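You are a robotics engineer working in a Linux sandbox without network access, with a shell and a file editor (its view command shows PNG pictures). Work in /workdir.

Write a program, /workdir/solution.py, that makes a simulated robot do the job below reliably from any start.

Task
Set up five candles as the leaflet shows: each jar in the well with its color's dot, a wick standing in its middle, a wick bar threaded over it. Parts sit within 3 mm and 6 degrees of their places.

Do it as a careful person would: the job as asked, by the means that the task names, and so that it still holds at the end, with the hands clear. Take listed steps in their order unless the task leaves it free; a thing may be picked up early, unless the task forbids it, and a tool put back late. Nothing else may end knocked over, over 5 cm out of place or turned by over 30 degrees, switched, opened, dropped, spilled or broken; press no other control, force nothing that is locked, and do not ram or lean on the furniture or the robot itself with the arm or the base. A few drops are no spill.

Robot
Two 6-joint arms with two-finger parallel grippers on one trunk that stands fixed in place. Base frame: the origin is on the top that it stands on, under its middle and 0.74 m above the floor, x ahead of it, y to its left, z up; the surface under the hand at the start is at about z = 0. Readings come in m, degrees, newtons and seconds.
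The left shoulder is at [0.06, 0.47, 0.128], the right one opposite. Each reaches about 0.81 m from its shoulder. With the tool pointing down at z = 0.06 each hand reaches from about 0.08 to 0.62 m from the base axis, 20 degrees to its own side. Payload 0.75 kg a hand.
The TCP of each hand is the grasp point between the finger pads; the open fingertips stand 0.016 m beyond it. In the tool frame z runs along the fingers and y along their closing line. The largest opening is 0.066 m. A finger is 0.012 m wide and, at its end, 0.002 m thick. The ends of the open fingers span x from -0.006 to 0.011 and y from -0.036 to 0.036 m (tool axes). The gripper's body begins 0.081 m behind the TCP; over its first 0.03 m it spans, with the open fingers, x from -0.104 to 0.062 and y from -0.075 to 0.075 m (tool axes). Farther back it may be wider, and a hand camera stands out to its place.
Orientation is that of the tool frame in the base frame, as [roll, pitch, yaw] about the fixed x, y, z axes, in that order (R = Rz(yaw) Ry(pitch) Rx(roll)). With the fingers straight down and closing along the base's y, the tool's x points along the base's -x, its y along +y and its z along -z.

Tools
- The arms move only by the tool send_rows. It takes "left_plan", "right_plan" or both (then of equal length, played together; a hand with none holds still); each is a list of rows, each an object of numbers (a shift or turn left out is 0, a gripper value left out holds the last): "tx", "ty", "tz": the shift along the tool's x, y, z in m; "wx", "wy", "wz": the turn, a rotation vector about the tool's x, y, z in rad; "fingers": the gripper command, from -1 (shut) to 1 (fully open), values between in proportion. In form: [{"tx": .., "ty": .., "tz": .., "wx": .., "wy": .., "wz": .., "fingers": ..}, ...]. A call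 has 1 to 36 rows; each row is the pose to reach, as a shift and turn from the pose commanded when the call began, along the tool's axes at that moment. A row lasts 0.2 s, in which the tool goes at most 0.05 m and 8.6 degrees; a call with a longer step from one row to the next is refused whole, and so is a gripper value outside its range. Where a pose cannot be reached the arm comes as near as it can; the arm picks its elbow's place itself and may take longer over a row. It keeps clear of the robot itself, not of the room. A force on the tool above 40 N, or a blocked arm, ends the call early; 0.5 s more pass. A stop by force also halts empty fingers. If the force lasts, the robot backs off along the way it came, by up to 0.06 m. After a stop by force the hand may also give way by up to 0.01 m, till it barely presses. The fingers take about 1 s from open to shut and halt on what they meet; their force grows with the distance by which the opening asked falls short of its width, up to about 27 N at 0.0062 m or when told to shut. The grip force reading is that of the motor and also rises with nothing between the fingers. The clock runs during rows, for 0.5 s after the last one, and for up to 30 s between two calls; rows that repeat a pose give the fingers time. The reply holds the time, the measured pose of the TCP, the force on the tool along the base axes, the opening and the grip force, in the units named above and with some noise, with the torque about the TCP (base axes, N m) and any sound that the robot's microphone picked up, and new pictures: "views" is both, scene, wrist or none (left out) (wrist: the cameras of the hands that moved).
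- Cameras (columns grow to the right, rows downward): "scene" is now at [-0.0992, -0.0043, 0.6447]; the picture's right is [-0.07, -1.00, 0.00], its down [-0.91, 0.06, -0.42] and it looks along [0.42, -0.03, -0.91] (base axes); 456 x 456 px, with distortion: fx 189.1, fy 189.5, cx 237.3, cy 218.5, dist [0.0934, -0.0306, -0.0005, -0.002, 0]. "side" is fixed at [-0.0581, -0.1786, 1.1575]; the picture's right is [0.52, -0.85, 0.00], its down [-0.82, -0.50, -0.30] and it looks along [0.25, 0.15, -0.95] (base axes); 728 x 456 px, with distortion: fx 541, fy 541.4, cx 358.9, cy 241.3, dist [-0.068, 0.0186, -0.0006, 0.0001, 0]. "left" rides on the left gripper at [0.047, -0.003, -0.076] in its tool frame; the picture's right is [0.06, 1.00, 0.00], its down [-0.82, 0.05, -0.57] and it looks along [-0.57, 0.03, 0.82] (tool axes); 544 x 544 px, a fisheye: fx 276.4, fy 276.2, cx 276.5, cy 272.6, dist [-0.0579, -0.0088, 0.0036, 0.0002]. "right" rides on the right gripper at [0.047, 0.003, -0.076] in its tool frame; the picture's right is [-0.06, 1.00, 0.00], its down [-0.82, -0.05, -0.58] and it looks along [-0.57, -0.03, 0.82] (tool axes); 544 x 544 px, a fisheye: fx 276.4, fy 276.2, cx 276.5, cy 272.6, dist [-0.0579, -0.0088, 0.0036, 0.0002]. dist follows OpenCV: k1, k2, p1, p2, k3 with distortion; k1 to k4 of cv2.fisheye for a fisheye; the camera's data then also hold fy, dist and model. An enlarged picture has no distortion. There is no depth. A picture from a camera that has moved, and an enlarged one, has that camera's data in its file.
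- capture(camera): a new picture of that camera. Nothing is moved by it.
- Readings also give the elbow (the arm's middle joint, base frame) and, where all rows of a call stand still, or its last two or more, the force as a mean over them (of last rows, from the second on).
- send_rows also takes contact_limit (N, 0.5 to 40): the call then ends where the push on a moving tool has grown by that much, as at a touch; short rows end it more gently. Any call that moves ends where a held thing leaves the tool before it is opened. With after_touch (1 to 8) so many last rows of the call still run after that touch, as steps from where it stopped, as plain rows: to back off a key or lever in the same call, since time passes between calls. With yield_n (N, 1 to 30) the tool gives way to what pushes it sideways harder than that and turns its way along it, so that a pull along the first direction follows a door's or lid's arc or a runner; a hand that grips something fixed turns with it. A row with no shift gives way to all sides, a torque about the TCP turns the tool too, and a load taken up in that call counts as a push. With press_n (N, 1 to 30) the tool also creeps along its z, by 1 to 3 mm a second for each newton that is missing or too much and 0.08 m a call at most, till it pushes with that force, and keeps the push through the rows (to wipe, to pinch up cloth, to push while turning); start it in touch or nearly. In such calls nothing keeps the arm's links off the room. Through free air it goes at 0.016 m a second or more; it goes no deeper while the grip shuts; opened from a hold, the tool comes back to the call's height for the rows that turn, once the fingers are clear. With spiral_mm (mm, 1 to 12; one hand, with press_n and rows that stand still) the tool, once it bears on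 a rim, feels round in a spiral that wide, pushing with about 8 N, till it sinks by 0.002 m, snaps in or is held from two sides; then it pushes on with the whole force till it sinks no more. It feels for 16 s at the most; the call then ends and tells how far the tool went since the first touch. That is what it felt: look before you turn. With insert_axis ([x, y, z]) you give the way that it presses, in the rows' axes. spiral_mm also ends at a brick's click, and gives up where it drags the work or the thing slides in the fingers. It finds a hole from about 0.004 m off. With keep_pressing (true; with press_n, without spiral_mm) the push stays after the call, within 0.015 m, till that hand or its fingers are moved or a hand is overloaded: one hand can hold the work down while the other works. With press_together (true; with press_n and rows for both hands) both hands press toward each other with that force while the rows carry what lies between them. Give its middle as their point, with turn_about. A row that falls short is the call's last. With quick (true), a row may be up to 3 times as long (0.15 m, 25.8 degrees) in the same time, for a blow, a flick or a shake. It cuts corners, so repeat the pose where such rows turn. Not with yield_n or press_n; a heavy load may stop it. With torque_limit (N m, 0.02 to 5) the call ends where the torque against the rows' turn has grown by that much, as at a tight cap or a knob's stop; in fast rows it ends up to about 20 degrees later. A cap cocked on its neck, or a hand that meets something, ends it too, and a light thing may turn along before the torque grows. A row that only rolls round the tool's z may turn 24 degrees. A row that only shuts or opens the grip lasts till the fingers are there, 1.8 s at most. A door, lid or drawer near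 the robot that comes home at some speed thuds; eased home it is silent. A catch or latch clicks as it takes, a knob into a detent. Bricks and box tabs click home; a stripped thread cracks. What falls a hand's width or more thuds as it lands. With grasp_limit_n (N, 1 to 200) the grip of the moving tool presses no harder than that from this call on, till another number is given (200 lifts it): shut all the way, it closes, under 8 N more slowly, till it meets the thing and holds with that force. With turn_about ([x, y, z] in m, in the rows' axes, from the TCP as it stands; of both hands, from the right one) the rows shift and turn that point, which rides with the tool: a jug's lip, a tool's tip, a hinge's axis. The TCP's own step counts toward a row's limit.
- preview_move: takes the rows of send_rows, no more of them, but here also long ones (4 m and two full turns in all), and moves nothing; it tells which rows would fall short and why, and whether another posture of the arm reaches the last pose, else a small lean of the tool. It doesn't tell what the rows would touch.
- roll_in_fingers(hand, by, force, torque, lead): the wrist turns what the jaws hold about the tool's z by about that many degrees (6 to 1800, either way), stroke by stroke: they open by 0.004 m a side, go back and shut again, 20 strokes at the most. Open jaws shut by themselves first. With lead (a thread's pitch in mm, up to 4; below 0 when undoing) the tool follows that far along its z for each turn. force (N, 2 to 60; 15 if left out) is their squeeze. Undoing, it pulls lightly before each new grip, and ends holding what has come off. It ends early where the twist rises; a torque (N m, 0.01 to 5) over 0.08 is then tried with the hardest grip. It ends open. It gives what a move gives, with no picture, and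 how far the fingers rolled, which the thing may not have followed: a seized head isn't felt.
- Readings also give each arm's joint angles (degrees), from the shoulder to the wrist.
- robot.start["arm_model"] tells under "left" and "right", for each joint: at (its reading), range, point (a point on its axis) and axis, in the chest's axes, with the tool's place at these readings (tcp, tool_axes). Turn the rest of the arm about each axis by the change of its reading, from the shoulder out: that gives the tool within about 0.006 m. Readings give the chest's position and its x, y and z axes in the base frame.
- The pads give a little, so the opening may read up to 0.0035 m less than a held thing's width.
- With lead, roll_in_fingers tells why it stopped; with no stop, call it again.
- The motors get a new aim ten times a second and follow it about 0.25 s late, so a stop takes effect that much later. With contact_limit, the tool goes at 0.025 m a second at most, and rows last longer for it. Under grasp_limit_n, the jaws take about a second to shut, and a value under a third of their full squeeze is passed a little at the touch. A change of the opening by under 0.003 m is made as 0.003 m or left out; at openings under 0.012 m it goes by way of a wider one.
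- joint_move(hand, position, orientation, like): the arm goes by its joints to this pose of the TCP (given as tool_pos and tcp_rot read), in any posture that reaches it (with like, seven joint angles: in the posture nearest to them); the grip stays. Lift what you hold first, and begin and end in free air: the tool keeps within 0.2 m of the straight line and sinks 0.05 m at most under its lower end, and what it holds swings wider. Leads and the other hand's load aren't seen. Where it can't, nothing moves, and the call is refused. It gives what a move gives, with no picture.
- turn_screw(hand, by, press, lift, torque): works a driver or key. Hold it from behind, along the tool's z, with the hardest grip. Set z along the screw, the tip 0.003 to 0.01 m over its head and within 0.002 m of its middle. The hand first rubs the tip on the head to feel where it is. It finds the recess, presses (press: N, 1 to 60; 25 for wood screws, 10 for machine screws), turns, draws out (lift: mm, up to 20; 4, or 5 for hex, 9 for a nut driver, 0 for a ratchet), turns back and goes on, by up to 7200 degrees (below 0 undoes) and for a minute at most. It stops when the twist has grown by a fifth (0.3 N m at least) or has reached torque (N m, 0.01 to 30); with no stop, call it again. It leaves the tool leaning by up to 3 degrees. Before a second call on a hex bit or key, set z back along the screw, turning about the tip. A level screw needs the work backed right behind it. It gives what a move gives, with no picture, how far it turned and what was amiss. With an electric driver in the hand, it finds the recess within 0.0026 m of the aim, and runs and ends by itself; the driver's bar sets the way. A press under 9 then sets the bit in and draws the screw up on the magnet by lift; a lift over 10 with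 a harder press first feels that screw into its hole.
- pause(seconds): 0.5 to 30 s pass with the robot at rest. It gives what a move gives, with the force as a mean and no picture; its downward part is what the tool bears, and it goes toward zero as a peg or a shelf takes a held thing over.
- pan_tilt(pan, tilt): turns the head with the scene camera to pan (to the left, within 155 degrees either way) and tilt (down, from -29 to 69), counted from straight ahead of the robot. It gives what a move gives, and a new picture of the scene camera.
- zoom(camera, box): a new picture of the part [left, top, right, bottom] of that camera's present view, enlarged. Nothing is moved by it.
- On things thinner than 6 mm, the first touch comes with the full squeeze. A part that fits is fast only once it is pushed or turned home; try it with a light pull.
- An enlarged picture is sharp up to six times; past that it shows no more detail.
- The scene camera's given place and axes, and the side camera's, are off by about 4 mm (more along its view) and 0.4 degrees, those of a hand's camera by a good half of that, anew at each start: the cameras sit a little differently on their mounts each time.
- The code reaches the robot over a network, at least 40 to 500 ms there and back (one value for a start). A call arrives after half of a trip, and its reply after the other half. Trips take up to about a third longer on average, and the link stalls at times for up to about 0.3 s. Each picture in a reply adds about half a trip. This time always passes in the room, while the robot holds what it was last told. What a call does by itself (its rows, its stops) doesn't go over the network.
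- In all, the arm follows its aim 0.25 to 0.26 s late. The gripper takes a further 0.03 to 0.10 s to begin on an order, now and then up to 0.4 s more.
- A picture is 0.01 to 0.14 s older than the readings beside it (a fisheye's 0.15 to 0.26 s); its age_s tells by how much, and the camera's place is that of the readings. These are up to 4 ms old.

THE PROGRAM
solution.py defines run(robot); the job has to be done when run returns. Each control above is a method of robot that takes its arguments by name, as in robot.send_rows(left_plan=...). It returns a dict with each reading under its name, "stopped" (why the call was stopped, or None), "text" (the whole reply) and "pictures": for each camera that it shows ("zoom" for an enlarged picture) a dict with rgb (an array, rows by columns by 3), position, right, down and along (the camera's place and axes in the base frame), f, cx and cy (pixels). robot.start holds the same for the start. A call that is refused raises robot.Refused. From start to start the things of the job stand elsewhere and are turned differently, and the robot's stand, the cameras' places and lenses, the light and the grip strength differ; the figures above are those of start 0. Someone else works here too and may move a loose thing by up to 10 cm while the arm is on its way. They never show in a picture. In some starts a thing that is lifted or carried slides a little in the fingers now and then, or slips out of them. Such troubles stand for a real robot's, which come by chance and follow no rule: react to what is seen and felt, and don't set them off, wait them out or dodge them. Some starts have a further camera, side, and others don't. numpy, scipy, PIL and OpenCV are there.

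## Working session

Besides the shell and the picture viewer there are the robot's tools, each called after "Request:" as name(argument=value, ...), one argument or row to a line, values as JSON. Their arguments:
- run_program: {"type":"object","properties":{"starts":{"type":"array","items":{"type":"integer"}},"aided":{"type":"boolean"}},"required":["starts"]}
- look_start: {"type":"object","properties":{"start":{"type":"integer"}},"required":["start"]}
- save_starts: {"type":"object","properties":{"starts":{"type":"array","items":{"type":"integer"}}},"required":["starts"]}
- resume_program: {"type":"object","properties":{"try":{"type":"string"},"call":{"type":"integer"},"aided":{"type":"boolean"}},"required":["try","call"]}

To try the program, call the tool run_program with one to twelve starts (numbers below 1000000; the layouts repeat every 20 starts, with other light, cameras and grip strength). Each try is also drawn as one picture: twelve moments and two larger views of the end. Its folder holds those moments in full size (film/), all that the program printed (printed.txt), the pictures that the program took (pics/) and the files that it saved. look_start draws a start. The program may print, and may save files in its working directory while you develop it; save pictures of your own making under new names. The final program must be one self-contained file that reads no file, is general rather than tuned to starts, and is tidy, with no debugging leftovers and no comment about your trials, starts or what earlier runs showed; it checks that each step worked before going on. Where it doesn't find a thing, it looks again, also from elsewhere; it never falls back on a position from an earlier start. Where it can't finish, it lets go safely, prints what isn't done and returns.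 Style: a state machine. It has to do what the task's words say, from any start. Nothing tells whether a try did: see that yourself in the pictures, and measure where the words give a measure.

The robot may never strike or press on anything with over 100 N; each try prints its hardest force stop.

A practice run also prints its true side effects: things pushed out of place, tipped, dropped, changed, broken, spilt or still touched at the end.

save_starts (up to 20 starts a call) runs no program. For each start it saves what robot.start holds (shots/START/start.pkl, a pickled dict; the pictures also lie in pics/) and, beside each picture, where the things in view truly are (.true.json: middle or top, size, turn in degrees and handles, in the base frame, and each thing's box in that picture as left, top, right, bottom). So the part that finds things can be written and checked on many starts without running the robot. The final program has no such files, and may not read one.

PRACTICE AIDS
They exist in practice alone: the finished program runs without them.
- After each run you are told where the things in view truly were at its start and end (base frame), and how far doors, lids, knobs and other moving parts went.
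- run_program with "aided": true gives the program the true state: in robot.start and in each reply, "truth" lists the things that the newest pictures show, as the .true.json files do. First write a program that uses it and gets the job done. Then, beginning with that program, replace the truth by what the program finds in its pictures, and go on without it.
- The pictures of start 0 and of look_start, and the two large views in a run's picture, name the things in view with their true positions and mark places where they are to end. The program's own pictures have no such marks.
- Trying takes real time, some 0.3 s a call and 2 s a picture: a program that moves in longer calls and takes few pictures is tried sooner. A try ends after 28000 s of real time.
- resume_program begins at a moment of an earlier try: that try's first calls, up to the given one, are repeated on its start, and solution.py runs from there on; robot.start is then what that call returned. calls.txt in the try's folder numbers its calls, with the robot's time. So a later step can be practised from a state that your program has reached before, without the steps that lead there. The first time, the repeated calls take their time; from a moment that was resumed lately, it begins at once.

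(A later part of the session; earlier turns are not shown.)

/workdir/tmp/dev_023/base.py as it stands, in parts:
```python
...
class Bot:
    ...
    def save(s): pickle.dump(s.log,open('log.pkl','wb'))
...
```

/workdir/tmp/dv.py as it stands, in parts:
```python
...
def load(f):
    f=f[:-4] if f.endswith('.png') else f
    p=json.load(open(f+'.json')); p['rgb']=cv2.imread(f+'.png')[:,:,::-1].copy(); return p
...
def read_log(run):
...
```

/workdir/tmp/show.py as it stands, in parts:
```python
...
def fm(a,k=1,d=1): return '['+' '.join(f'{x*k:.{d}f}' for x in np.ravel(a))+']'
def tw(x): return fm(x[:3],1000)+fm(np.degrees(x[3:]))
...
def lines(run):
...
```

Request:
run_program(
  starts=[56,58,59,61,62,63,64,65,66,67],
)

```text
start 56: the program ran to its end; ended at 809 s after 495 calls; force stops 0; side effects: none; picture: runs/036_start56/film.png
truly, at the start (base frame, m): red candle jar middle [0.279, -0.425, 0.031], turned -51.0 degrees; waxed wick middle [0.37, -0.258, 0.051], turned -75.0 degrees; wick bar middle [0.387, 0.117, 0.008], turned -102.0 degrees; yellow candle jar middle [0.347, -0.51, 0.031], turned -176.0 degrees; waxed wick middle [0.381, -0.296, 0.051], turned -75.0 degrees; wick bar middle [0.453, -0.173, 0.008], turned -19.0 degrees; green candle jar middle [0.264, 0.136, 0.031], turned 93.0 degrees; waxed wick middle [0.392, -0.335, 0.051], turned -75.0 degrees; wick bar middle [0.348, -0.131, 0.008], turned 65.0 degrees; blue candle jar middle [0.147, 0.16, 0.031], turned -88.0 degrees; waxed wick middle [0.402, -0.374, 0.051], turned -75.0 degrees; wick bar middle [0.388, -0.063, 0.008], turned 4.0 degrees; purple candle jar middle [0.467, 0.304, 0.031], turned 48.0 degrees; waxed wick middle [0.413, -0.412, 0.051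], turned -75.0 degrees; wick bar middle [0.378, 0.023, 0.008], turned 107.0 degrees; wick holder middle [0.392, -0.335, 0.006], turned -75.0 degrees
truly, at the end (base frame, m): red candle jar middle [0.261, 0.014, 0.04], turned -6.0 degrees; waxed wick middle [0.26, -0.149, 0.061], turned -91.0 degrees; wick bar middle [0.261, 0.014, 0.074], turned 0.0 degrees; yellow candle jar middle [0.26, -0.068, 0.04], turned -101.0 degrees; waxed wick middle [0.26, -0.231, 0.061], turned -119.0 degrees; wick bar middle [0.259, -0.067, 0.074], turned 0.0 degrees; green candle jar middle [0.26, -0.149, 0.04], turned 94.0 degrees; waxed wick middle [0.26, -0.313, 0.061], turned -43.0 degrees; wick bar middle [0.26, -0.314, 0.074], turned -180.0 degrees; blue candle jar middle [0.26, -0.231, 0.04], turned -132.0 degrees; waxed wick middle [0.26, 0.014, 0.061], turned 46.0 degrees; wick bar middle [0.261, -0.149, 0.074], turned 0.0 degrees; purple candle jar middle [0.26, -0.313, 0.04], turned -43.0 degrees; waxed wick middle [0.26, -0.068, 0.061], turned -59.0 degrees; wick bar middle [0.259, -0.232, 0.074], turned 0.0 degrees; blue mosaic tile middle [0.26, 0.55, 0.008], turned -10.0 degrees
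All five candles are set up.

start 58: the program ran to its end; ended at 864 s after 515 calls; force stops 0; side effects: none; picture: runs/036_start58/film.png
truly, at the start (base frame, m): red candle jar middle [0.401, -0.403, 0.031], turned -107.0 degrees; waxed wick middle [0.376, -0.167, 0.051], turned -100.0 degrees; wick bar middle [0.377, 0.131, 0.008], turned -5.0 degrees; yellow candle jar middle [0.313, -0.493, 0.031], turned 120.0 degrees; waxed wick middle [0.369, -0.206, 0.051], turned -100.0 degrees; wick bar middle [0.434, 0.05, 0.008], turned -163.0 degrees; green candle jar middle [0.143, 0.322, 0.031], turned -22.0 degrees; waxed wick middle [0.363, -0.246, 0.051], turned -100.0 degrees; wick bar middle [0.187, 0.178, 0.008], turned -8.0 degrees; blue candle jar middle [0.066, 0.12, 0.031], turned 64.0 degrees; waxed wick middle [0.356, -0.285, 0.051], turned -100.0 degrees; wick bar middle [0.474, -0.115, 0.008], turned 45.0 degrees; purple candle jar middle [0.388, 0.305, 0.031], turned 19.0 degrees; waxed wick middle [0.35, -0.325, 0.051], turned -100.0 degrees; wick bar middle [0.368, -0.064, 0.008], turned -129.0 degrees; wick holder middle [0.363, -0.246, 0.006], turned -100.0 degrees
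truly, at the end (base frame, m): red candle jar middle [0.21, 0.065, 0.04], turned -77.0 degrees; waxed wick middle [0.21, -0.017, 0.061], turned -89.0 degrees; wick bar middle [0.21, 0.063, 0.074], turned 0.0 degrees; yellow candle jar middle [0.21, -0.017, 0.04], turned -165.0 degrees; waxed wick middle [0.21, -0.101, 0.061], turned -88.0 degrees; wick bar middle [0.21, -0.182, 0.074], turned -180.0 degrees; green candle jar middle [0.21, -0.101, 0.04], turned -37.0 degrees; waxed wick middle [0.21, -0.182, 0.061], turned -104.0 degrees; wick bar middle [0.21, -0.264, 0.074], turned -180.0 degrees; blue candle jar middle [0.21, -0.181, 0.04], turned -12.0 degrees; waxed wick middle [0.21, -0.265, 0.061], turned -75.0 degrees; wick bar middle [0.21, -0.1, 0.074], turned 0.0 degrees; purple candle jar middle [0.21, -0.264, 0.04], turned -11.0 degrees; waxed wick middle [0.21, 0.064, 0.061], turned -76.0 degrees; wick bar middle [0.211, -0.017, 0.074], turned -180.0 degrees; red mosaic tile middle [0.207, 0.5, 0.008], turned -65.0 degrees
All five candles are set up.

start 59: the program ran to its end; ended at 1005 s after 543 calls; force stops 0; side effects: none; picture: runs/036_start59/film.png
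truly, at the start (base frame, m): red candle jar middle [0.083, -0.309, 0.031], turned -136.0 degrees; waxed wick middle [0.336, -0.146, 0.051], turned -80.0 degrees; wick bar middle [0.304, 0.194, 0.008], turned 43.0 degrees; yellow candle jar middle [0.247, -0.451, 0.031], turned 72.0 degrees; waxed wick middle [0.343, -0.185, 0.051], turned -80.0 degrees; wick bar middle [0.511, 0.17, 0.008], turned 105.0 degrees; green candle jar middle [0.152, 0.255, 0.031], turned -128.0 degrees; waxed wick middle [0.35, -0.225, 0.051], turned -80.0 degrees; wick bar middle [0.316, 0.074, 0.008], turned -20.0 degrees; blue candle jar middle [0.252, 0.324, 0.031], turned 113.0 degrees; waxed wick middle [0.357, -0.264, 0.051], turned -80.0 degrees; wick bar middle [0.335, -0.004, 0.008], turned 4.0 degrees; purple candle jar middle [0.343, 0.364, 0.031], turned -108.0 degrees; waxed wick middle [0.363, -0.303, 0.051], turned -80.0 degrees; wick bar middle [0.326, -0.056, 0.008], turned 1.0 degrees; wick holder middle [0.35, -0.225, 0.006], turned -80.0 degrees
truly, at the end (base frame, m): red candle jar middle [0.211, 0.065, 0.04], turned -151.0 degrees; waxed wick middle [0.209, -0.016, 0.061], turned -90.0 degrees; wick bar middle [0.21, -0.263, 0.074], turned 0.0 degrees; yellow candle jar middle [0.21, -0.017, 0.04], turned 148.0 degrees; waxed wick middle [0.211, -0.1, 0.061], turned -89.0 degrees; wick bar middle [0.209, -0.182, 0.074], turned 0.0 degrees; green candle jar middle [0.211, -0.1, 0.04], turned -127.0 degrees; waxed wick middle [0.209, -0.183, 0.061], turned -104.0 degrees; wick bar middle [0.211, 0.064, 0.074], turned 0.0 degrees; blue candle jar middle [0.21, -0.182, 0.04], turned 68.0 degrees; waxed wick middle [0.21, -0.264, 0.061], turned -59.0 degrees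; wick bar middle [0.209, -0.1, 0.074], turned 0.0 degrees; purple candle jar middle [0.21, -0.263, 0.04], turned -108.0 degrees; waxed wick middle [0.211, 0.065, 0.061], turned -76.0 degrees; wick bar middle [0.209, -0.017, 0.074], turned 0.0 degrees; red mosaic tile middle [0.207, 0.5, 0.008], turned -65.0 degrees
All five candles are set up.

start 61: the program ran to its end; ended at 960 s after 520 calls; force stops 0; side effects: none; picture: runs/036_start61/film.png
truly, at the start (base frame, m): red candle jar middle [0.377, -0.425, 0.031], turned -48.0 degrees; waxed wick middle [0.381, -0.182, 0.051], turned -85.0 degrees; wick bar middle [0.376, 0.067, 0.008], turned 87.0 degrees; yellow candle jar middle [0.264, -0.506, 0.031], turned -89.0 degrees; waxed wick middle [0.384, -0.222, 0.051], turned -85.0 degrees; wick bar middle [0.366, -0.055, 0.008], turned 163.0 degrees; green candle jar middle [0.103, 0.248, 0.031], turned 80.0 degrees; waxed wick middle [0.387, -0.262, 0.051], turned -85.0 degrees; wick bar middle [0.381, -0.001, 0.008], turned 1.0 degrees; blue candle jar middle [0.358, 0.198, 0.031], turned -89.0 degrees; waxed wick middle [0.391, -0.302, 0.051], turned -85.0 degrees; wick bar middle [0.48, -0.114, 0.008], turned -64.0 degrees; purple candle jar middle [0.299, 0.322, 0.031], turned -76.0 degrees; waxed wick middle [0.394, -0.342, 0.051], turned -85.0 degrees; wick bar middle [0.494, 0.005, 0.008], turned -84.0 degrees; pouring slate middle [0.254, -0.1, 0.009], turned -90.0 degrees
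truly, at the end (base frame, m): red candle jar middle [0.26, 0.064, 0.04], turned 9.0 degrees; waxed wick middle [0.261, -0.017, 0.061], turned -104.0 degrees; wick bar middle [0.261, 0.063, 0.074], turned -180.0 degrees; yellow candle jar middle [0.26, -0.018, 0.04], turned -15.0 degrees; waxed wick middle [0.26, -0.101, 0.061], turned -104.0 degrees; wick bar middle [0.26, -0.017, 0.074], turned -180.0 degrees; green candle jar middle [0.26, -0.101, 0.04], turned 79.0 degrees; waxed wick middle [0.261, -0.182, 0.061], turned -104.0 degrees; wick bar middle [0.262, -0.183, 0.074], turned 0.0 degrees; blue candle jar middle [0.26, -0.182, 0.04], turned -165.0 degrees; waxed wick middle [0.259, -0.264, 0.061], turned -61.0 degrees; wick bar middle [0.26, -0.1, 0.074], turned -180.0 degrees; purple candle jar middle [0.26, -0.263, 0.04], turned -167.0 degrees; waxed wick middle [0.26, 0.064, 0.061], turned -76.0 degrees; wick bar middle [0.26, -0.263, 0.074], turned -180.0 degrees; red mosaic tile middle [0.257, 0.5, 0.008], turned -65.0 degrees
Not done, counted from the left: bar 4

start 62: the program ran to its end; ended at 978 s after 602 calls; force stops 0; side effects: none; picture: runs/036_start62/film.png
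truly, at the start (base frame, m): red candle jar middle [0.44, -0.451, 0.031], turned 166.0 degrees; waxed wick middle [0.418, -0.193, 0.051], turned -100.0 degrees; wick bar middle [0.403, 0.063, 0.008], turned -89.0 degrees; yellow candle jar middle [0.258, -0.405, 0.031], turned 128.0 degrees; waxed wick middle [0.411, -0.233, 0.051], turned -100.0 degrees; wick bar middle [0.485, -0.061, 0.008], turned 38.0 degrees; green candle jar middle [0.528, 0.245, 0.031], turned -1.0 degrees; waxed wick middle [0.405, -0.272, 0.051], turned -100.0 degrees; wick bar middle [0.402, -0.035, 0.008], turned -70.0 degrees; blue candle jar middle [0.314, 0.294, 0.031], turned -96.0 degrees; waxed wick middle [0.398, -0.311, 0.051], turned -100.0 degrees; wick bar middle [0.336, 0.174, 0.008], turned -156.0 degrees; purple candle jar middle [0.232, 0.172, 0.031], turned 42.0 degrees; waxed wick middle [0.391, -0.351, 0.051], turned -100.0 degrees; wick bar middle [0.453, 0.113, 0.008], turned -89.0 degrees; wick holder middle [0.405, -0.272, 0.006], turned -100.0 degrees
truly, at the end (base frame, m): red candle jar middle [0.26, 0.065, 0.04], turned -119.0 degrees; waxed wick middle [0.26, -0.018, 0.061], turned -89.0 degrees; wick bar middle [0.259, 0.063, 0.074], turned 0.0 degrees; yellow candle jar middle [0.261, -0.017, 0.04], turned -172.0 degrees; waxed wick middle [0.26, -0.101, 0.061], turned -104.0 degrees; wick bar middle [0.26, -0.1, 0.074], turned 0.0 degrees; green candle jar middle [0.26, -0.1, 0.04], turned -46.0 degrees; waxed wick middle [0.26, -0.182, 0.061], turned -104.0 degrees; wick bar middle [0.26, -0.017, 0.074], turned 180.0 degrees; blue candle jar middle [0.26, -0.181, 0.04], turned 174.0 degrees; waxed wick middle [0.26, -0.263, 0.061], turned -75.0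 degrees; wick bar middle [0.26, -0.263, 0.074], turned 0.0 degrees; purple candle jar middle [0.261, -0.263, 0.04], turned 12.0 degrees; waxed wick middle [0.26, 0.064, 0.061], turned -76.0 degrees; wick bar middle [0.261, -0.181, 0.074], turned -180.0 degrees; red mosaic tile middle [0.257, 0.5, 0.008], turned -65.0 degrees
lift: the yellow jar has slid in the fingers
All five candles are set up.

start 63: the program ran to its end; ended at 854 s after 503 calls; force stops 0; side effects: none; picture: runs/036_start63/film.png
truly, at the start (base frame, m): red candle jar middle [0.232, -0.497, 0.031], turned -131.0 degrees; waxed wick middle [0.309, -0.106, 0.051], turned -87.0 degrees; wick bar middle [0.32, 0.148, 0.008], turned 13.0 degrees; yellow candle jar middle [0.211, -0.403, 0.031], turned -156.0 degrees; waxed wick middle [0.311, -0.146, 0.051], turned -87.0 degrees; wick bar middle [0.337, 0.097, 0.008], turned -2.0 degrees; green candle jar middle [0.397, 0.324, 0.031], turned 162.0 degrees; waxed wick middle [0.313, -0.186, 0.051], turned -87.0 degrees; wick bar middle [0.465, 0.095, 0.008], turned 125.0 degrees; blue candle jar middle [0.194, 0.263, 0.031], turned -74.0 degrees; waxed wick middle [0.315, -0.225, 0.051], turned -87.0 degrees; wick bar middle [0.289, 0.016, 0.008], turned 93.0 degrees; purple candle jar middle [0.304, 0.353, 0.031], turned -128.0 degrees; waxed wick middle [0.317, -0.265, 0.051], turned -87.0 degrees; wick bar middle [0.415, -0.061, 0.008], turned -47.0 degrees; wick holder middle [0.313, -0.186, 0.006], turned -87.0 degrees
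truly, at the end (base frame, m): red candle jar middle [0.21, 0.114, 0.04], turned -26.0 degrees; waxed wick middle [0.21, -0.051, 0.061], turned -90.0 degrees; wick bar middle [0.21, -0.132, 0.074], turned -180.0 degrees; yellow candle jar middle [0.21, 0.033, 0.04], turned -111.0 degrees; waxed wick middle [0.21, -0.133, 0.061], turned -106.0 degrees; wick bar middle [0.211, 0.032, 0.074], turned 0.0 degrees; green candle jar middle [0.211, -0.05, 0.04], turned 118.0 degrees; waxed wick middle [0.21, -0.214, 0.061], turned -75.0 degrees; wick bar middle [0.21, 0.114, 0.074], turned -180.0 degrees; blue candle jar middle [0.21, -0.133, 0.04], turned -89.0 degrees; waxed wick middle [0.21, 0.032, 0.061], turned -76.0 degrees; wick bar middle [0.209, -0.212, 0.074], turned 0.0 degrees; purple candle jar middle [0.211, -0.213, 0.04], turned -113.0 degrees; wick bar middle [0.21, -0.05, 0.074], turned -180.0 degrees; red mosaic tile middle [0.207, 0.55, 0.008], turned -65.0 degrees; white mosaic tile middle [0.31, 0.55, 0.008], turned -105.0 degrees
All five candles are set up.

start 64: the program ran to its end; ended at 872 s after 558 calls; force stops 0; side effects: none; picture: runs/036_start64/film.png
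truly, at the start (base frame, m): red candle jar middle [0.241, -0.466, 0.031], turned -97.0 degrees; waxed wick middle [0.421, -0.275, 0.051], turned -98.0 degrees; wick bar middle [0.437, -0.054, 0.008], turned -4.0 degrees; yellow candle jar middle [0.316, -0.585, 0.031], turned 100.0 degrees; waxed wick middle [0.416, -0.314, 0.051], turned -98.0 degrees; wick bar middle [0.234, 0.119, 0.008], turned -29.0 degrees; green candle jar middle [0.13, 0.122, 0.031], turned 96.0 degrees; waxed wick middle [0.41, -0.354, 0.051], turned -98.0 degrees; wick bar middle [0.283, 0.205, 0.008], turned -162.0 degrees; blue candle jar middle [0.334, 0.105, 0.031], turned 160.0 degrees; waxed wick middle [0.404, -0.394, 0.051], turned -98.0 degrees; wick bar middle [0.388, -0.142, 0.008], turned 67.0 degrees; purple candle jar middle [0.394, 0.217, 0.031], turned 111.0 degrees; waxed wick middle [0.398, -0.433, 0.051], turned -98.0 degrees; wick bar middle [0.341, -0.153, 0.008], turned 89.0 degrees; leaflet middle [0.576, -0.438, 0.133], turned -92.0 degrees
truly, at the end (base frame, m): red candle jar middle [0.26, -0.035, 0.04], turned -34.0 degrees; waxed wick middle [0.26, -0.036, 0.061], turned -104.0 degrees; wick bar middle [0.26, -0.035, 0.074], turned 0.0 degrees; yellow candle jar middle [0.26, -0.117, 0.04], turned -170.0 degrees; waxed wick middle [0.26, -0.118, 0.061], turned -104.0 degrees; wick bar middle [0.26, -0.2, 0.074], turned 180.0 degrees; green candle jar middle [0.26, -0.199, 0.04], turned 66.0 degrees; waxed wick middle [0.26, -0.2, 0.061], turned -103.0 degrees; wick bar middle [0.26, -0.281, 0.074], turned 0.0 degrees; blue candle jar middle [0.261, -0.282, 0.04], turned 144.0 degrees; waxed wick middle [0.261, -0.282, 0.061], turned -106.0 degrees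; wick bar middle [0.261, -0.117, 0.074], turned 0.0 degrees; purple candle jar middle [0.261, -0.363, 0.04], turned 37.0 degrees; waxed wick middle [0.261, -0.363, 0.061], turned -76.0 degrees; wick bar middle [0.26, -0.364, 0.074], turned 0.0 degrees; blue mosaic tile middle [0.26, 0.5, 0.008], turned -10.0 degrees
All five candles are set up.

start 65: the program ran to its end; ended at 1057 s after 525 calls; force stops 0; side effects: none; picture: runs/036_start65/film.png
truly, at the start (base frame, m): red candle jar middle [0.281, -0.508, 0.031], turned 103.0 degrees; waxed wick middle [0.381, -0.233, 0.051], turned -109.0 degrees; wick bar middle [0.37, -0.147, 0.008], turned 150.0 degrees; yellow candle jar middle [0.243, -0.632, 0.031], turned -36.0 degrees; waxed wick middle [0.368, -0.27, 0.051], turned -109.0 degrees; wick bar middle [0.111, 0.117, 0.008], turned -173.0 degrees; green candle jar middle [0.147, 0.209, 0.031], turned 148.0 degrees; waxed wick middle [0.355, -0.308, 0.051], turned -109.0 degrees; wick bar middle [0.498, 0.055, 0.008], turned -10.0 degrees; blue candle jar middle [0.308, 0.147, 0.031], turned -78.0 degrees; waxed wick middle [0.342, -0.346, 0.051], turned -109.0 degrees; wick bar middle [0.36, -0.053, 0.008], turned -177.0 degrees; purple candle jar middle [0.329, 0.256, 0.031], turned 96.0 degrees; waxed wick middle [0.329, -0.384, 0.051], turned -109.0 degrees; wick bar middle [0.349, 0.028, 0.008], turned 82.0 degrees; white mosaic tile middle [0.31, 0.45, 0.008], turned -105.0 degrees
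truly, at the end (base frame, m): red candle jar middle [0.211, 0.015, 0.04], turned -170.0 degrees; waxed wick middle [0.209, -0.068, 0.061], turned -76.0 degrees; wick bar middle [0.211, -0.149, 0.074], turned -180.0 degrees; yellow candle jar middle [0.21, -0.067, 0.04], turned 84.0 degrees; waxed wick middle [0.21, 0.014, 0.061], turned -89.0 degrees; wick bar middle [0.209, -0.231, 0.074], turned 0.0 degrees; green candle jar middle [0.21, -0.151, 0.04], turned 133.0 degrees; waxed wick middle [0.21, -0.151, 0.061], turned -104.0 degrees; wick bar middle [0.21, -0.312, 0.074], turned -180.0 degrees; blue candle jar middle [0.21, -0.231, 0.04], turned -93.0 degrees; waxed wick middle [0.209, -0.231, 0.061], turned -103.0 degrees; wick bar middle [0.209, -0.068, 0.074], turned -180.0 degrees; purple candle jar middle [0.21, -0.313, 0.04], turned 126.0 degrees; waxed wick middle [0.21, -0.314, 0.061], turned -73.0 degrees; wick bar middle [0.212, 0.014, 0.074], turned -180.0 degrees; blue mosaic tile middle [0.21, 0.55, 0.008], turned -10.0 degrees
All five candles are set up.

start 66: the program ran to its end; ended at 1193 s after 552 calls; force stops 0; side effects: none; picture: runs/036_start66/film.png
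truly, at the start (base frame, m): red candle jar middle [0.254, -0.541, 0.031], turned -176.0 degrees; waxed wick middle [0.395, -0.152, 0.051], turned -104.0 degrees; wick bar middle [0.363, 0.051, 0.008], turned -26.0 degrees; yellow candle jar middle [0.346, -0.533, 0.031], turned -10.0 degrees; waxed wick middle [0.386, -0.19, 0.051], turned -104.0 degrees; wick bar middle [0.496, 0.117, 0.008], turned 126.0 degrees; green candle jar middle [0.28, 0.219, 0.031], turned -13.0 degrees; waxed wick middle [0.376, -0.229, 0.051], turned -104.0 degrees; wick bar middle [0.368, 0.188, 0.008], turned 123.0 degrees; blue candle jar middle [0.472, 0.273, 0.031], turned -18.0 degrees; waxed wick middle [0.367, -0.268, 0.051], turned -104.0 degrees; wick bar middle [0.457, -0.071, 0.008], turned -84.0 degrees; purple candle jar middle [0.36, 0.391, 0.031], turned -167.0 degrees; waxed wick middle [0.358, -0.307, 0.051], turned -104.0 degrees; wick bar middle [0.374, -0.091, 0.008], turned 8.0 degrees; wick holder middle [0.376, -0.229, 0.006], turned -104.0 degrees
truly, at the end (base frame, m): red candle jar middle [0.261, 0.064, 0.04], turned -101.0 degrees; waxed wick middle [0.26, -0.017, 0.061], turned -104.0 degrees; wick bar middle [0.262, -0.263, 0.074], turned -180.0 degrees; yellow candle jar middle [0.26, -0.017, 0.04], turned 69.0 degrees; waxed wick middle [0.26, -0.1, 0.061], turned -104.0 degrees; wick bar middle [0.261, -0.182, 0.074], turned 0.0 degrees; green candle jar middle [0.26, -0.101, 0.04], turned -43.0 degrees; waxed wick middle [0.26, -0.182, 0.061], turned -104.0 degrees; wick bar middle [0.26, 0.063, 0.074], turned 180.0 degrees; blue candle jar middle [0.261, -0.182, 0.04], turned -66.0 degrees; waxed wick middle [0.261, -0.264, 0.061], turned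 -75.0 degrees; wick bar middle [0.26, -0.018, 0.074], turned 180.0 degrees; purple candle jar middle [0.261, -0.264, 0.04], turned 88.0 degrees; waxed wick middle [0.261, 0.063, 0.061], turned -76.0 degrees; wick bar middle [0.26, -0.101, 0.074], turned 0.0 degrees; red mosaic tile middle [0.257, 0.5, 0.008], turned -65.0 degrees
All five candles are set up.

start 67: the program ran to its end; ended at 918 s after 530 calls; force stops 0; side effects: none; picture: runs/036_start67/film.png
truly, at the start (base frame, m): red candle jar middle [0.336, -0.415, 0.031], turned -178.0 degrees; waxed wick middle [0.409, -0.175, 0.051], turned -106.0 degrees; wick bar middle [0.379, -0.04, 0.008], turned 18.0 degrees; yellow candle jar middle [0.425, -0.42, 0.031], turned 53.0 degrees; waxed wick middle [0.398, -0.213, 0.051], turned -106.0 degrees; wick bar middle [0.484, 0.063, 0.008], turned 153.0 degrees; green candle jar middle [0.129, 0.223, 0.031], turned 114.0 degrees; waxed wick middle [0.387, -0.252, 0.051], turned -106.0 degrees; wick bar middle [0.468, -0.173, 0.008], turned -96.0 degrees; blue candle jar middle [0.293, 0.222, 0.031], turned -161.0 degrees; waxed wick middle [0.376, -0.29, 0.051], turned -106.0 degrees; wick bar middle [0.543, 0.157, 0.008], turned 26.0 degrees; purple candle jar middle [0.24, 0.338, 0.031], turned -48.0 degrees; waxed wick middle [0.365, -0.329, 0.051], turned -106.0 degrees; wick bar middle [0.37, -0.092, 0.008], turned 170.0 degrees; pouring slate middle [0.254, -0.1, 0.009], turned -90.0 degrees
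truly, at the end (base frame, m): red candle jar middle [0.261, 0.065, 0.04], turned -118.0 degrees; waxed wick middle [0.261, -0.017, 0.061], turned -91.0 degrees; wick bar middle [0.26, -0.018, 0.074], turned 0.0 degrees; yellow candle jar middle [0.261, -0.018, 0.04], turned 68.0 degrees; waxed wick middle [0.261, -0.1, 0.061], turned -103.0 degrees; wick bar middle [0.26, 0.063, 0.074], turned -180.0 degrees; green candle jar middle [0.261, -0.1, 0.04], turned 116.0 degrees; waxed wick middle [0.261, -0.181, 0.061], turned -103.0 degrees; wick bar middle [0.26, -0.264, 0.074], turned 0.0 degrees; blue candle jar middle [0.261, -0.181, 0.04], turned 129.0 degrees; waxed wick middle [0.261, -0.263, 0.061], turned -89.0 degrees; wick bar middle [0.261, -0.182, 0.074], turned -180.0 degrees; purple candle jar middle [0.261, -0.263, 0.04], turned -93.0 degrees; waxed wick middle [0.261, 0.064, 0.061], turned -75.0 degrees; wick bar middle [0.262, -0.099, 0.074], turned -180.0 degrees; red mosaic tile middle [0.257, 0.5, 0.008], turned -65.0 degrees
All five candles are set up.
```

View /workdir/runs/036_start63/film.png

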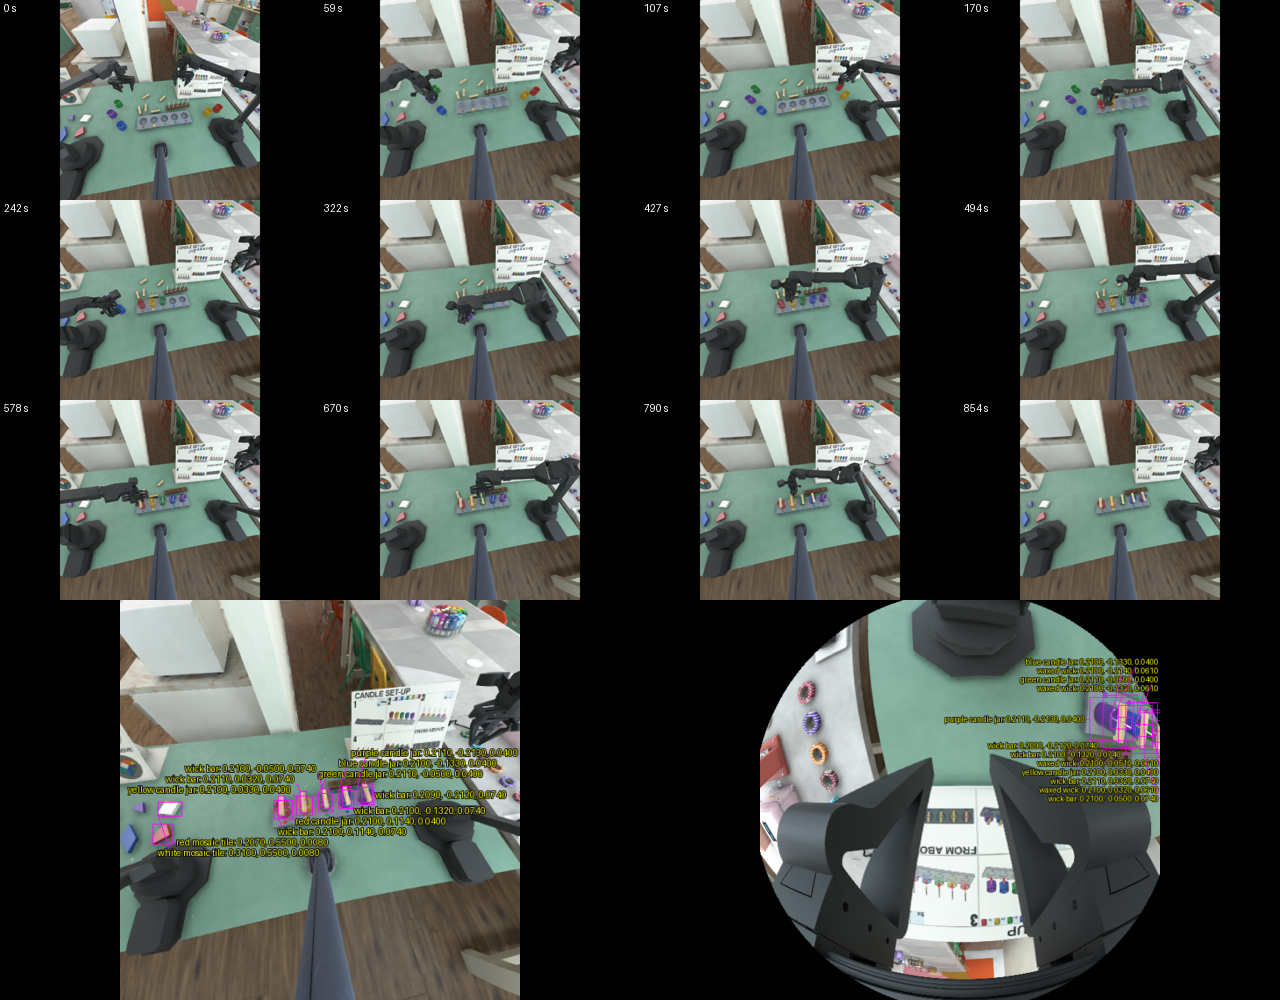

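```bash
cd /workdir/tmp && cat show.py res.py; ls ../runs/036_start61 ../runs/036_start61/film; python3 - <<'E'
import pickle,numpy as np
np.set_printoptions(precision=4,suppress=True,linewidth=200)
L=pickle.load(open('../runs/036_start61/log.pkl','rb'))
n=0;out=[]
for name,k,r in L:
    if name!='note':
        n+=1;continue
    if r[0] in('state','review','check','plan','near'): out.append((n,r))
for n,r in out[-42:]:
    print(n,[x if not isinstance(x,np.ndarray) else (x[:3,3] if x.shape==(4,4) else x) for x in r])
E
```

```text
from dv import *
def fm(a,k=1,d=1): return '['+' '.join(f'{x*k:.{d}f}' for x in np.ravel(a))+']'
def tw(x): return fm(x[:3],1000)+fm(np.degrees(x[3:]))
def ps(T): return fm(T[:3,3],1000)+f' lean{lean(T):.1f} yaw{heading(T[:3,0]):.0f}'
def lines(run):
    log=read_log(run); out=[]; c=0; f=''
    for i,(n,k,r) in enumerate(log[1:],1):
        if n!='note':
            c+=1
            if isinstance(r,dict):
                for p in r['pictures'].values(): f=(p['file'] or '').split('/')[-1][:3]
                if r.get('stopped'): out.append((c,'STOP',r['stopped']))
            else: out.append((c,'REFUSED',r))
            continue
        t=r[0]
        if t=='state': s=str(r[1:])
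        elif t=='settle': s=f'{r[1]} {tw(r[2])}'
        elif t=='slate': s=f'p{f} q{r[2]:.2f} n{r[3]} {tw(r[4])}'
        elif t in('near','held'): s=f'p{f} q{r[1]:.2f} {tw(way(r[3],r[2]))} lean{lean(r[2]):.1f}'+(f' open{r[4]*1000:.1f}' if len(r)>4 else '')
        elif t=='find': s=f'p{f} '+' '.join(f'q{q:.2f} {tw(way(r[2],T))}' for q,T in r[1])
        elif t=='align': s=tw(r[1])
        elif t=='down': s=f'{r[1]*1000:.1f} {tw(r[2])} lag{fm(np.degrees(r[3]),1,2)}'
        elif t=='check': s=f'p{f} q{r[1]:.2f} {tw(r[2])}'
        elif t=='plan': s=f'{r[1]} {r[2]} cost{r[3]:.1f} tilt{180-lean(r[4]):.0f} at{fm(r[4][:3,3],1000,0)} goal{fm(r[5][:3,3],1000,0)}'
        elif t=='lose': s=f'p{f} {r[1]} {ps(r[2])} -> '+' '.join(n+ps(T) for n,T in r[3])+f' missing{r[4]}'
        elif t=='gripped': s=f'{r[1]*1000:.1f}'
        elif t in('view','survey','sent'): continue
        else: s=f'p{f} '+' '.join(ps(x) if getattr(x,'shape',0)==(4,4) else tw(x) if getattr(x,'shape',0)==(6,) else fm(x,1000) if isinstance(x,np.ndarray) else f'{x:.4g}' if isinstance(x,(float,np.floating)) else str(x) for x in r[1:])
        out.append((c,t,s))
    return out
if __name__=='__main__':
    a=sys.argv; lo,hi=(int(a[2]),int(a[3])) if len(a)>3 else (0,1e9); only=a[4].split(',') if len(a)>4 else None
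    for c,t,s in lines(a[1]):
        if lo<=c<=hi and (only is None or t in only or t.isupper()): print(c,t,s)
"""Judges the end of aided runs by the last true places, and sums up the troubles."""
from show import *
for run in sorted(sum([glob.glob(f'/workdir/runs/{a}*') for a in sys.argv[1:]],[])):
    name=run.split('/')[-1]; L=lines(name); st=[(c,eval(s)) for c,t,s in L if t=='state']
    n=Counter(s[0] for c,s in st)
    ev=[f'{c}:{s.split("[")[0][5:].strip()}' for c,t,s in L if t=='lose']
    print(name,f"calls{L[-1][0]} jar{n['insert_jar']} wick{n['insert_wick']} thread{n['thread_bar']} seat{n['seat_bar']} put{n['put_down']} surv{n['survey']} rev{n['review']} lost",ev)
../runs/036_start61:
calls.txt
film
film.png
log.pkl
pics
printed.txt
solution.py

../runs/036_start61/film:
00_0s.png
01_62s.png
02_128s.png
03_194s.png
04_319s.png
05_427s.png
06_529s.png
07_608s.png
08_750s.png
09_851s.png
10_944s.png
11_960s.png
454 ['state', 'choose', 'bar', 'right', 3]
455 ['plan', 'bar', 'right', np.float64(7.7772220212120935), array([0.4951, 0.0017, 0.0204]), array([ 0.2587, -0.2644,  0.0652])]
455 ['state', 'approach', 'bar', 'right', 4]
459 ['near', np.float64(1.0), array([ 0.4937,  0.0057, -0.0003]), array([ 0.4948,  0.0046, -0.0004])]
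461 ['near', np.float64(1.0), array([ 0.494 ,  0.0057, -0.    ]), array([ 0.4937,  0.0057, -0.0003])]
461 ['state', 'take', 'bar', 'right', 4]
464 ['state', 'lift', 'bar', 'right', 4]
466 ['state', 'carry', 'bar', 'right', 4]
471 ['state', 'thread_bar', 'bar', 'right', 4]
480 ['state', 'seat_bar', 'bar', 'right', 4]
485 ['state', 'release', 'bar', 'right', 4]
487 ['state', 'check', 'bar', 'right', 4]
488 ['check', np.float64(0.9146341463414634), array([ 0.0004,  0.0006,  0.    , -0.0007,  0.0047,  0.002 ])]
488 ['state', 'choose', 'bar', 'right', 4]
489 ['state', 'review', 'bar', 'right', 4]
493 ['review', 'bar', np.float64(0.7682926829268293), array([ 0.0019, -0.0008, -0.0015, -0.    ,  0.0152,  0.0033])]
494 ['review', 'bar', np.float64(0.975609756097561), array([ 0.0009,  0.0005, -0.0017,  0.0001,  0.0168,  0.0028])]
495 ['review', 'bar', np.float64(0.975609756097561), array([ 0.0003, -0.0008, -0.0016,  0.0012,  0.0143, -0.0001])]
496 ['review', 'bar', np.float64(0.9893617021276596), array([ 0.0023, -0.0012, -0.0013,  0.0039,  0.0132, -0.    ])]
497 ['review', 'bar', np.float64(0.9680851063829787), array([ 0.0007,  0.    , -0.0012,  0.0037,  0.0135, -0.0038])]
497 ['state', 'choose', 'bar', 'right', 4]
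498 ['plan', 'bar', 'right', np.float64(6.119625018767451), array([ 0.2626, -0.183 ,  0.0857]), array([ 0.2589, -0.1824,  0.0652])]
498 ['state', 'approach', 'bar', 'right', 3]
501 ['check', np.float64(0.8947368421052632), array([ 0.0019, -0.0006, -0.0006,  0.0003,  0.0037,  0.0027])]
501 ['state', 'choose', 'bar', 'right', 3]
502 ['state', 'review', 'bar', 'right', 3]
505 ['review', 'bar', np.float64(0.8048780487804879), array([ 0.0019, -0.0008, -0.0015, -0.0001,  0.0152,  0.003 ])]
506 ['review', 'bar', np.float64(0.975609756097561), array([ 0.0009,  0.0005, -0.0017,  0.    ,  0.0166,  0.0027])]
507 ['review', 'bar', np.float64(0.9878048780487805), array([ 0.0003, -0.0008, -0.0016,  0.0011,  0.0145, -0.0001])]
508 ['review', 'bar', np.float64(0.9893617021276596), array([ 0.0023, -0.0012, -0.0013,  0.0038,  0.0133, -0.0001])]
509 ['review', 'bar', np.float64(0.9787234042553191), array([ 0.0007, -0.    , -0.0012,  0.0036,  0.0137, -0.004 ])]
509 ['state', 'choose', 'bar', 'right', 3]
510 ['plan', 'bar', 'right', np.float64(6.089727738306862), array([ 0.2628, -0.1829,  0.0857]), array([ 0.2589, -0.1824,  0.0652])]
510 ['state', 'approach', 'bar', 'right', 3]
513 ['check', np.float64(0.9210526315789473), array([ 0.0018, -0.0006, -0.0007, -0.0003,  0.0036,  0.0026])]
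513 ['state', 'choose', 'bar', 'right', 3]
514 ['state', 'review', 'bar', 'right', 3]
517 ['review', 'bar', np.float64(0.7682926829268293), array([ 0.0019, -0.0008, -0.0014,  0.    ,  0.0149,  0.0032])]
518 ['review', 'bar', np.float64(0.975609756097561), array([ 0.0009,  0.0005, -0.0017,  0.0001,  0.0169,  0.0028])]
519 ['review', 'bar', np.float64(0.9878048780487805), array([ 0.0003, -0.0008, -0.0017,  0.0013,  0.0144, -0.0002])]
520 ['review', 'bar', np.float64(0.9893617021276596), array([ 0.0023, -0.0012, -0.0013,  0.0039,  0.013 , -0.    ])]
521 ['review', 'bar', np.float64(0.9787234042553191), array([ 0.0007, -0.    , -0.0012,  0.0036,  0.0136, -0.0039])]
```

```bash
cd /workdir/tmp && ls ../runs/036_start63/pics | tail -12; python3 - <<'E'
from show import *
rows=[]
for run in sorted(glob.glob('/workdir/runs/036_*')):
    name=run.split('/')[-1]; log=read_log(name); cur=None; down=None
    for n,k,r in log[1:]:
        if n!='note': continue
        if r[0]=='state': cur=r
        if r[0]=='down' and r[1]==1: down=r[2]
        if r[0]=='check' and cur[1]=='check': rows.append((name,cur[2].split()[-1],cur[3],cur[4],r[1],r[2],down))
for kind in('jar','wick','bar'):
    E=np.array([r[5] for r in rows if r[1]==kind]); d=np.hypot(E[:,0],E[:,1])*1000
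    print(kind,len(E),'mean',fm(E[:,:3].mean(0),1000,2),'sd',fm(E[:,:3].std(0),1000,2),'pct',fm(np.percentile(d,[50,80,90,100])),'ang',fm(np.degrees(np.abs(E[:,3:]).max(0))))
for r in rows:
    if r[1]=='bar' and np.hypot(*r[5][:2])>0.0012: print(r[0],r[2],r[3],tw(r[5]),'before release',tw(r[6]))
E
```

```text
526_scene.json
526_scene.png
529_zoom.json
529_zoom.png
530_zoom.json
530_zoom.png
531_zoom.json
531_zoom.png
532_zoom.json
532_zoom.png
533_zoom.json
533_zoom.png
jar 53 mean [0.49 0.70 -0.27] sd [0.77 0.85 0.55] pct [1.0 1.2 1.4 5.2] ang [1.0 0.9 0.0]
wick 50 mean [0.03 0.05 0.00] sd [0.58 0.73 0.31] pct [0.8 1.2 1.5 1.7] ang [0.3 0.3 0.2]
bar 50 mean [-0.13 0.30 -0.05] sd [0.81 0.65 0.39] pct [0.8 1.5 1.7 2.2] ang [0.1 0.8 0.4]
036_start56 right 2 [0.4 1.1 -0.0][0.0 0.2 -0.3] before release [0.1 0.8 0.3][0.5 -0.1 -0.3]
036_start59 right 1 [-1.5 1.0 -0.0][0.0 0.1 -0.2] before release [-0.7 0.5 -0.3][0.2 0.7 -0.2]
036_start59 right 2 [-1.5 -0.0 0.6][-0.0 -0.1 0.2] before release [-1.3 0.3 0.2][-0.2 -0.4 0.3]
036_start61 left 0 [1.2 -0.6 -0.4][0.0 0.3 0.0] before release [0.9 -1.0 -0.2][0.2 0.1 0.0]
036_start61 right 3 [1.7 -0.6 -0.3][-0.0 0.2 0.1] before release [1.5 -0.5 0.1][-0.2 -0.1 0.2]
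036_start62 left 0 [-1.4 -0.8 0.2][0.0 0.1 -0.4] before release [0.3 -1.1 -0.2][-0.1 0.5 -0.2]
036_start62 right 1 [-0.2 1.5 0.1][0.0 0.4 -0.4] before release [0.2 1.1 -0.1][-0.0 0.5 -0.5]
036_start62 right 4 [-1.4 1.0 1.2][-0.0 0.2 -0.1] before release [0.5 0.7 -0.1][-0.3 0.3 -0.1]
036_start63 right 4 [-1.3 1.6 0.4][-0.0 0.2 0.1] before release [-0.1 1.1 0.2][-0.1 0.6 0.1]
036_start65 right 3 [-1.4 0.6 0.2][-0.0 -0.1 0.3] before release [-0.1 0.4 -0.2][0.3 0.2 0.2]
036_start65 right 4 [-0.0 1.7 -0.4][0.0 0.2 0.0] before release [-0.3 1.3 -0.1][0.2 -0.1 -0.1]
036_start66 right 4 [2.1 0.6 -0.4][-0.0 0.7 -0.1] before release [-0.1 0.4 1.5][-0.1 0.3 0.1]
036_start67 left 0 [0.6 -1.1 -0.1][0.0 0.5 -0.1] before release [0.5 -1.3 -0.3][-0.1 0.6 0.0]
036_start67 right 2 [1.1 1.3 0.2][-0.0 0.4 -0.0] before release [0.5 1.1 0.1][-0.2 0.4 0.0]
```

```bash
cd /workdir/runs/036_start63/pics && python3 -c "
from PIL import Image
ims=[Image.open(f'{k}_zoom.png').convert('RGB').resize((500,500)) for k in (529,531)]
o=Image.new('RGB',(1000,500))
for i,m in enumerate(ims): o.paste(m,(500*i,0))
o.save('/workdir/tmp/v.png')"; cd /workdir/tmp; python3 - <<'E'
from show import *
for name,w in (('036_start66',4),('036_start62',0),('036_start62',4),('036_start61',3)):
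    L=lines(name); on=False
    print(name,w)
    for c,t,s in L:
        if t=='state':
            st=eval(s); on=st[1]=='bar' and st[3]==w and st[0] in('thread_bar','seat_bar','release','check')
        if on and t in('state','tip','down','check') or on and st[0]=='seat_bar' and t in('settle','held'): print('  ',c,t,s)
E
```

```text
036_start66 4
   525 state ('thread_bar', 'bar', 'right', 4)
   527 tip p563 0.9697 [-0.0 -0.5 0.1] [258.8 -266.6 15.9] lean0.2 yaw0
   533 down 0.0 [-0.9 -0.7 -5.4][-1.8 1.1 0.1] lag[-0.04 0.09 -0.35 0.01 0.08 -0.16]
   533 state ('seat_bar', 'bar', 'right', 4)
   534 settle 0 [-0.2 1.7 -1.7][0.3 -0.2 -0.0]
   535 settle 1 [0.1 0.0 -1.7][0.1 0.1 -0.4]
   537 held p573 q0.89 [-3.2 0.1 0.9][0.3 -2.3 0.2] lean2.4 open15.1
   537 down 1000.0 [-2.7 -1.0 0.9][0.1 -2.4 0.5] lag[0.09 0.05 0.21 -0.06 -0.37 0.61]
   537 state ('seat_bar', 'bar', 'right', 4)
   538 settle 0 [1.4 1.4 -2.2][0.1 -0.3 -0.1]
   539 settle 1 [0.2 0.5 -0.1][0.2 -0.2 0.2]
   541 held p577 q0.89 [-0.2 -0.0 0.1][-0.0 0.3 0.1] lean0.3 open15.1
   541 down 1000.0 [-0.1 0.4 1.5][-0.1 0.3 0.1] lag[-0.02 0.15 0.40 -0.03 -0.77 0.07]
   541 state ('release', 'bar', 'right', 4)
   543 state ('check', 'bar', 'right', 4)
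   544 check p580 q0.89 [2.1 0.6 -0.4][-0.0 0.7 -0.1]
036_start62 0
   405 state ('thread_bar', 'bar', 'left', 0)
   407 tip p442 1 [-1.0 0.4 0.3] [257.4 66.9 16.0] lean0.3 yaw-0
   412 down 0.0 [-1.5 0.8 -6.2][0.9 2.1 0.1] lag[-0.01 -0.26 -0.35 0.01 -0.08 -0.06]
   412 state ('seat_bar', 'bar', 'left', 0)
   413 settle 0 [1.1 0.1 -1.1][-0.1 -0.1 -0.1]
   414 settle 1 [-0.7 0.6 -0.7][0.1 0.0 -0.2]
   416 held p451 q0.91 [0.1 -0.0 0.1][-0.1 0.3 -0.1] lean0.5 open15.6
   416 down 1000.0 [0.3 -1.1 -0.2][-0.1 0.5 -0.2] lag[0.05 -0.47 0.47 -0.15 -0.49 0.04]
   416 state ('release', 'bar', 'left', 0)
   418 state ('check', 'bar', 'left', 0)
   419 check p454 q0.93 [-1.4 -0.8 0.2][0.0 0.1 -0.4]
036_start62 4
   576 state ('thread_bar', 'bar', 'right', 4)
   578 tip p613 0.9848 [-0.8 0.5 0.1] [257.8 -260.8 15.8] lean0.4 yaw0
   586 down 0.0 [0.1 0.8 -5.0][-1.4 1.4 -0.5] lag[0.03 0.39 -0.61 0.03 0.34 -0.32]
   586 state ('seat_bar', 'bar', 'right', 4)
   587 settle 0 [-0.8 0.0 -2.8][-0.1 -0.0 0.1]
   588 settle 1 [0.5 -1.4 -0.2][-0.1 0.0 0.0]
   589 settle 2 [-0.2 -0.7 -0.3][-0.0 0.1 0.2]
   591 held p626 q0.90 [0.0 -0.1 -0.2][-0.4 0.3 0.0] lean0.4 open15.2
   591 down 1000.0 [0.5 0.7 -0.1][-0.3 0.3 -0.1] lag[-0.23 0.19 -0.05 -0.01 -0.20 -0.16]
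   591 state ('release', 'bar', 'right', 4)
   593 state ('check', 'bar', 'right', 4)
   594 check p629 q0.92 [-1.4 1.0 1.2][-0.0 0.2 -0.1]
036_start61 3
   438 state ('thread_bar', 'bar', 'right', 3)
   440 tip p473 0.9655 [-0.3 -0.0 -0.3] [258.6 -182.3 15.4] lean0.1 yaw0
   447 down 0.0 [0.1 0.0 -5.9][-1.4 1.0 0.2] lag[0.02 -0.01 -0.43 0.24 0.05 0.08]
   447 state ('seat_bar', 'bar', 'right', 3)
   448 settle 0 [0.8 0.4 -1.9][0.1 -0.2 0.2]
   450 held p483 q0.92 [-0.0 -0.0 0.0][-0.0 -0.0 -0.0] lean0.2 open15.3
   450 down 1000.0 [1.5 -0.5 0.1][-0.2 -0.1 0.2] lag[0.18 -0.05 0.07 0.11 -0.35 0.11]
   450 state ('release', 'bar', 'right', 3)
   452 state ('check', 'bar', 'right', 3)
   453 check p486 q0.93 [1.7 -0.6 -0.3][-0.0 0.2 0.1]
```

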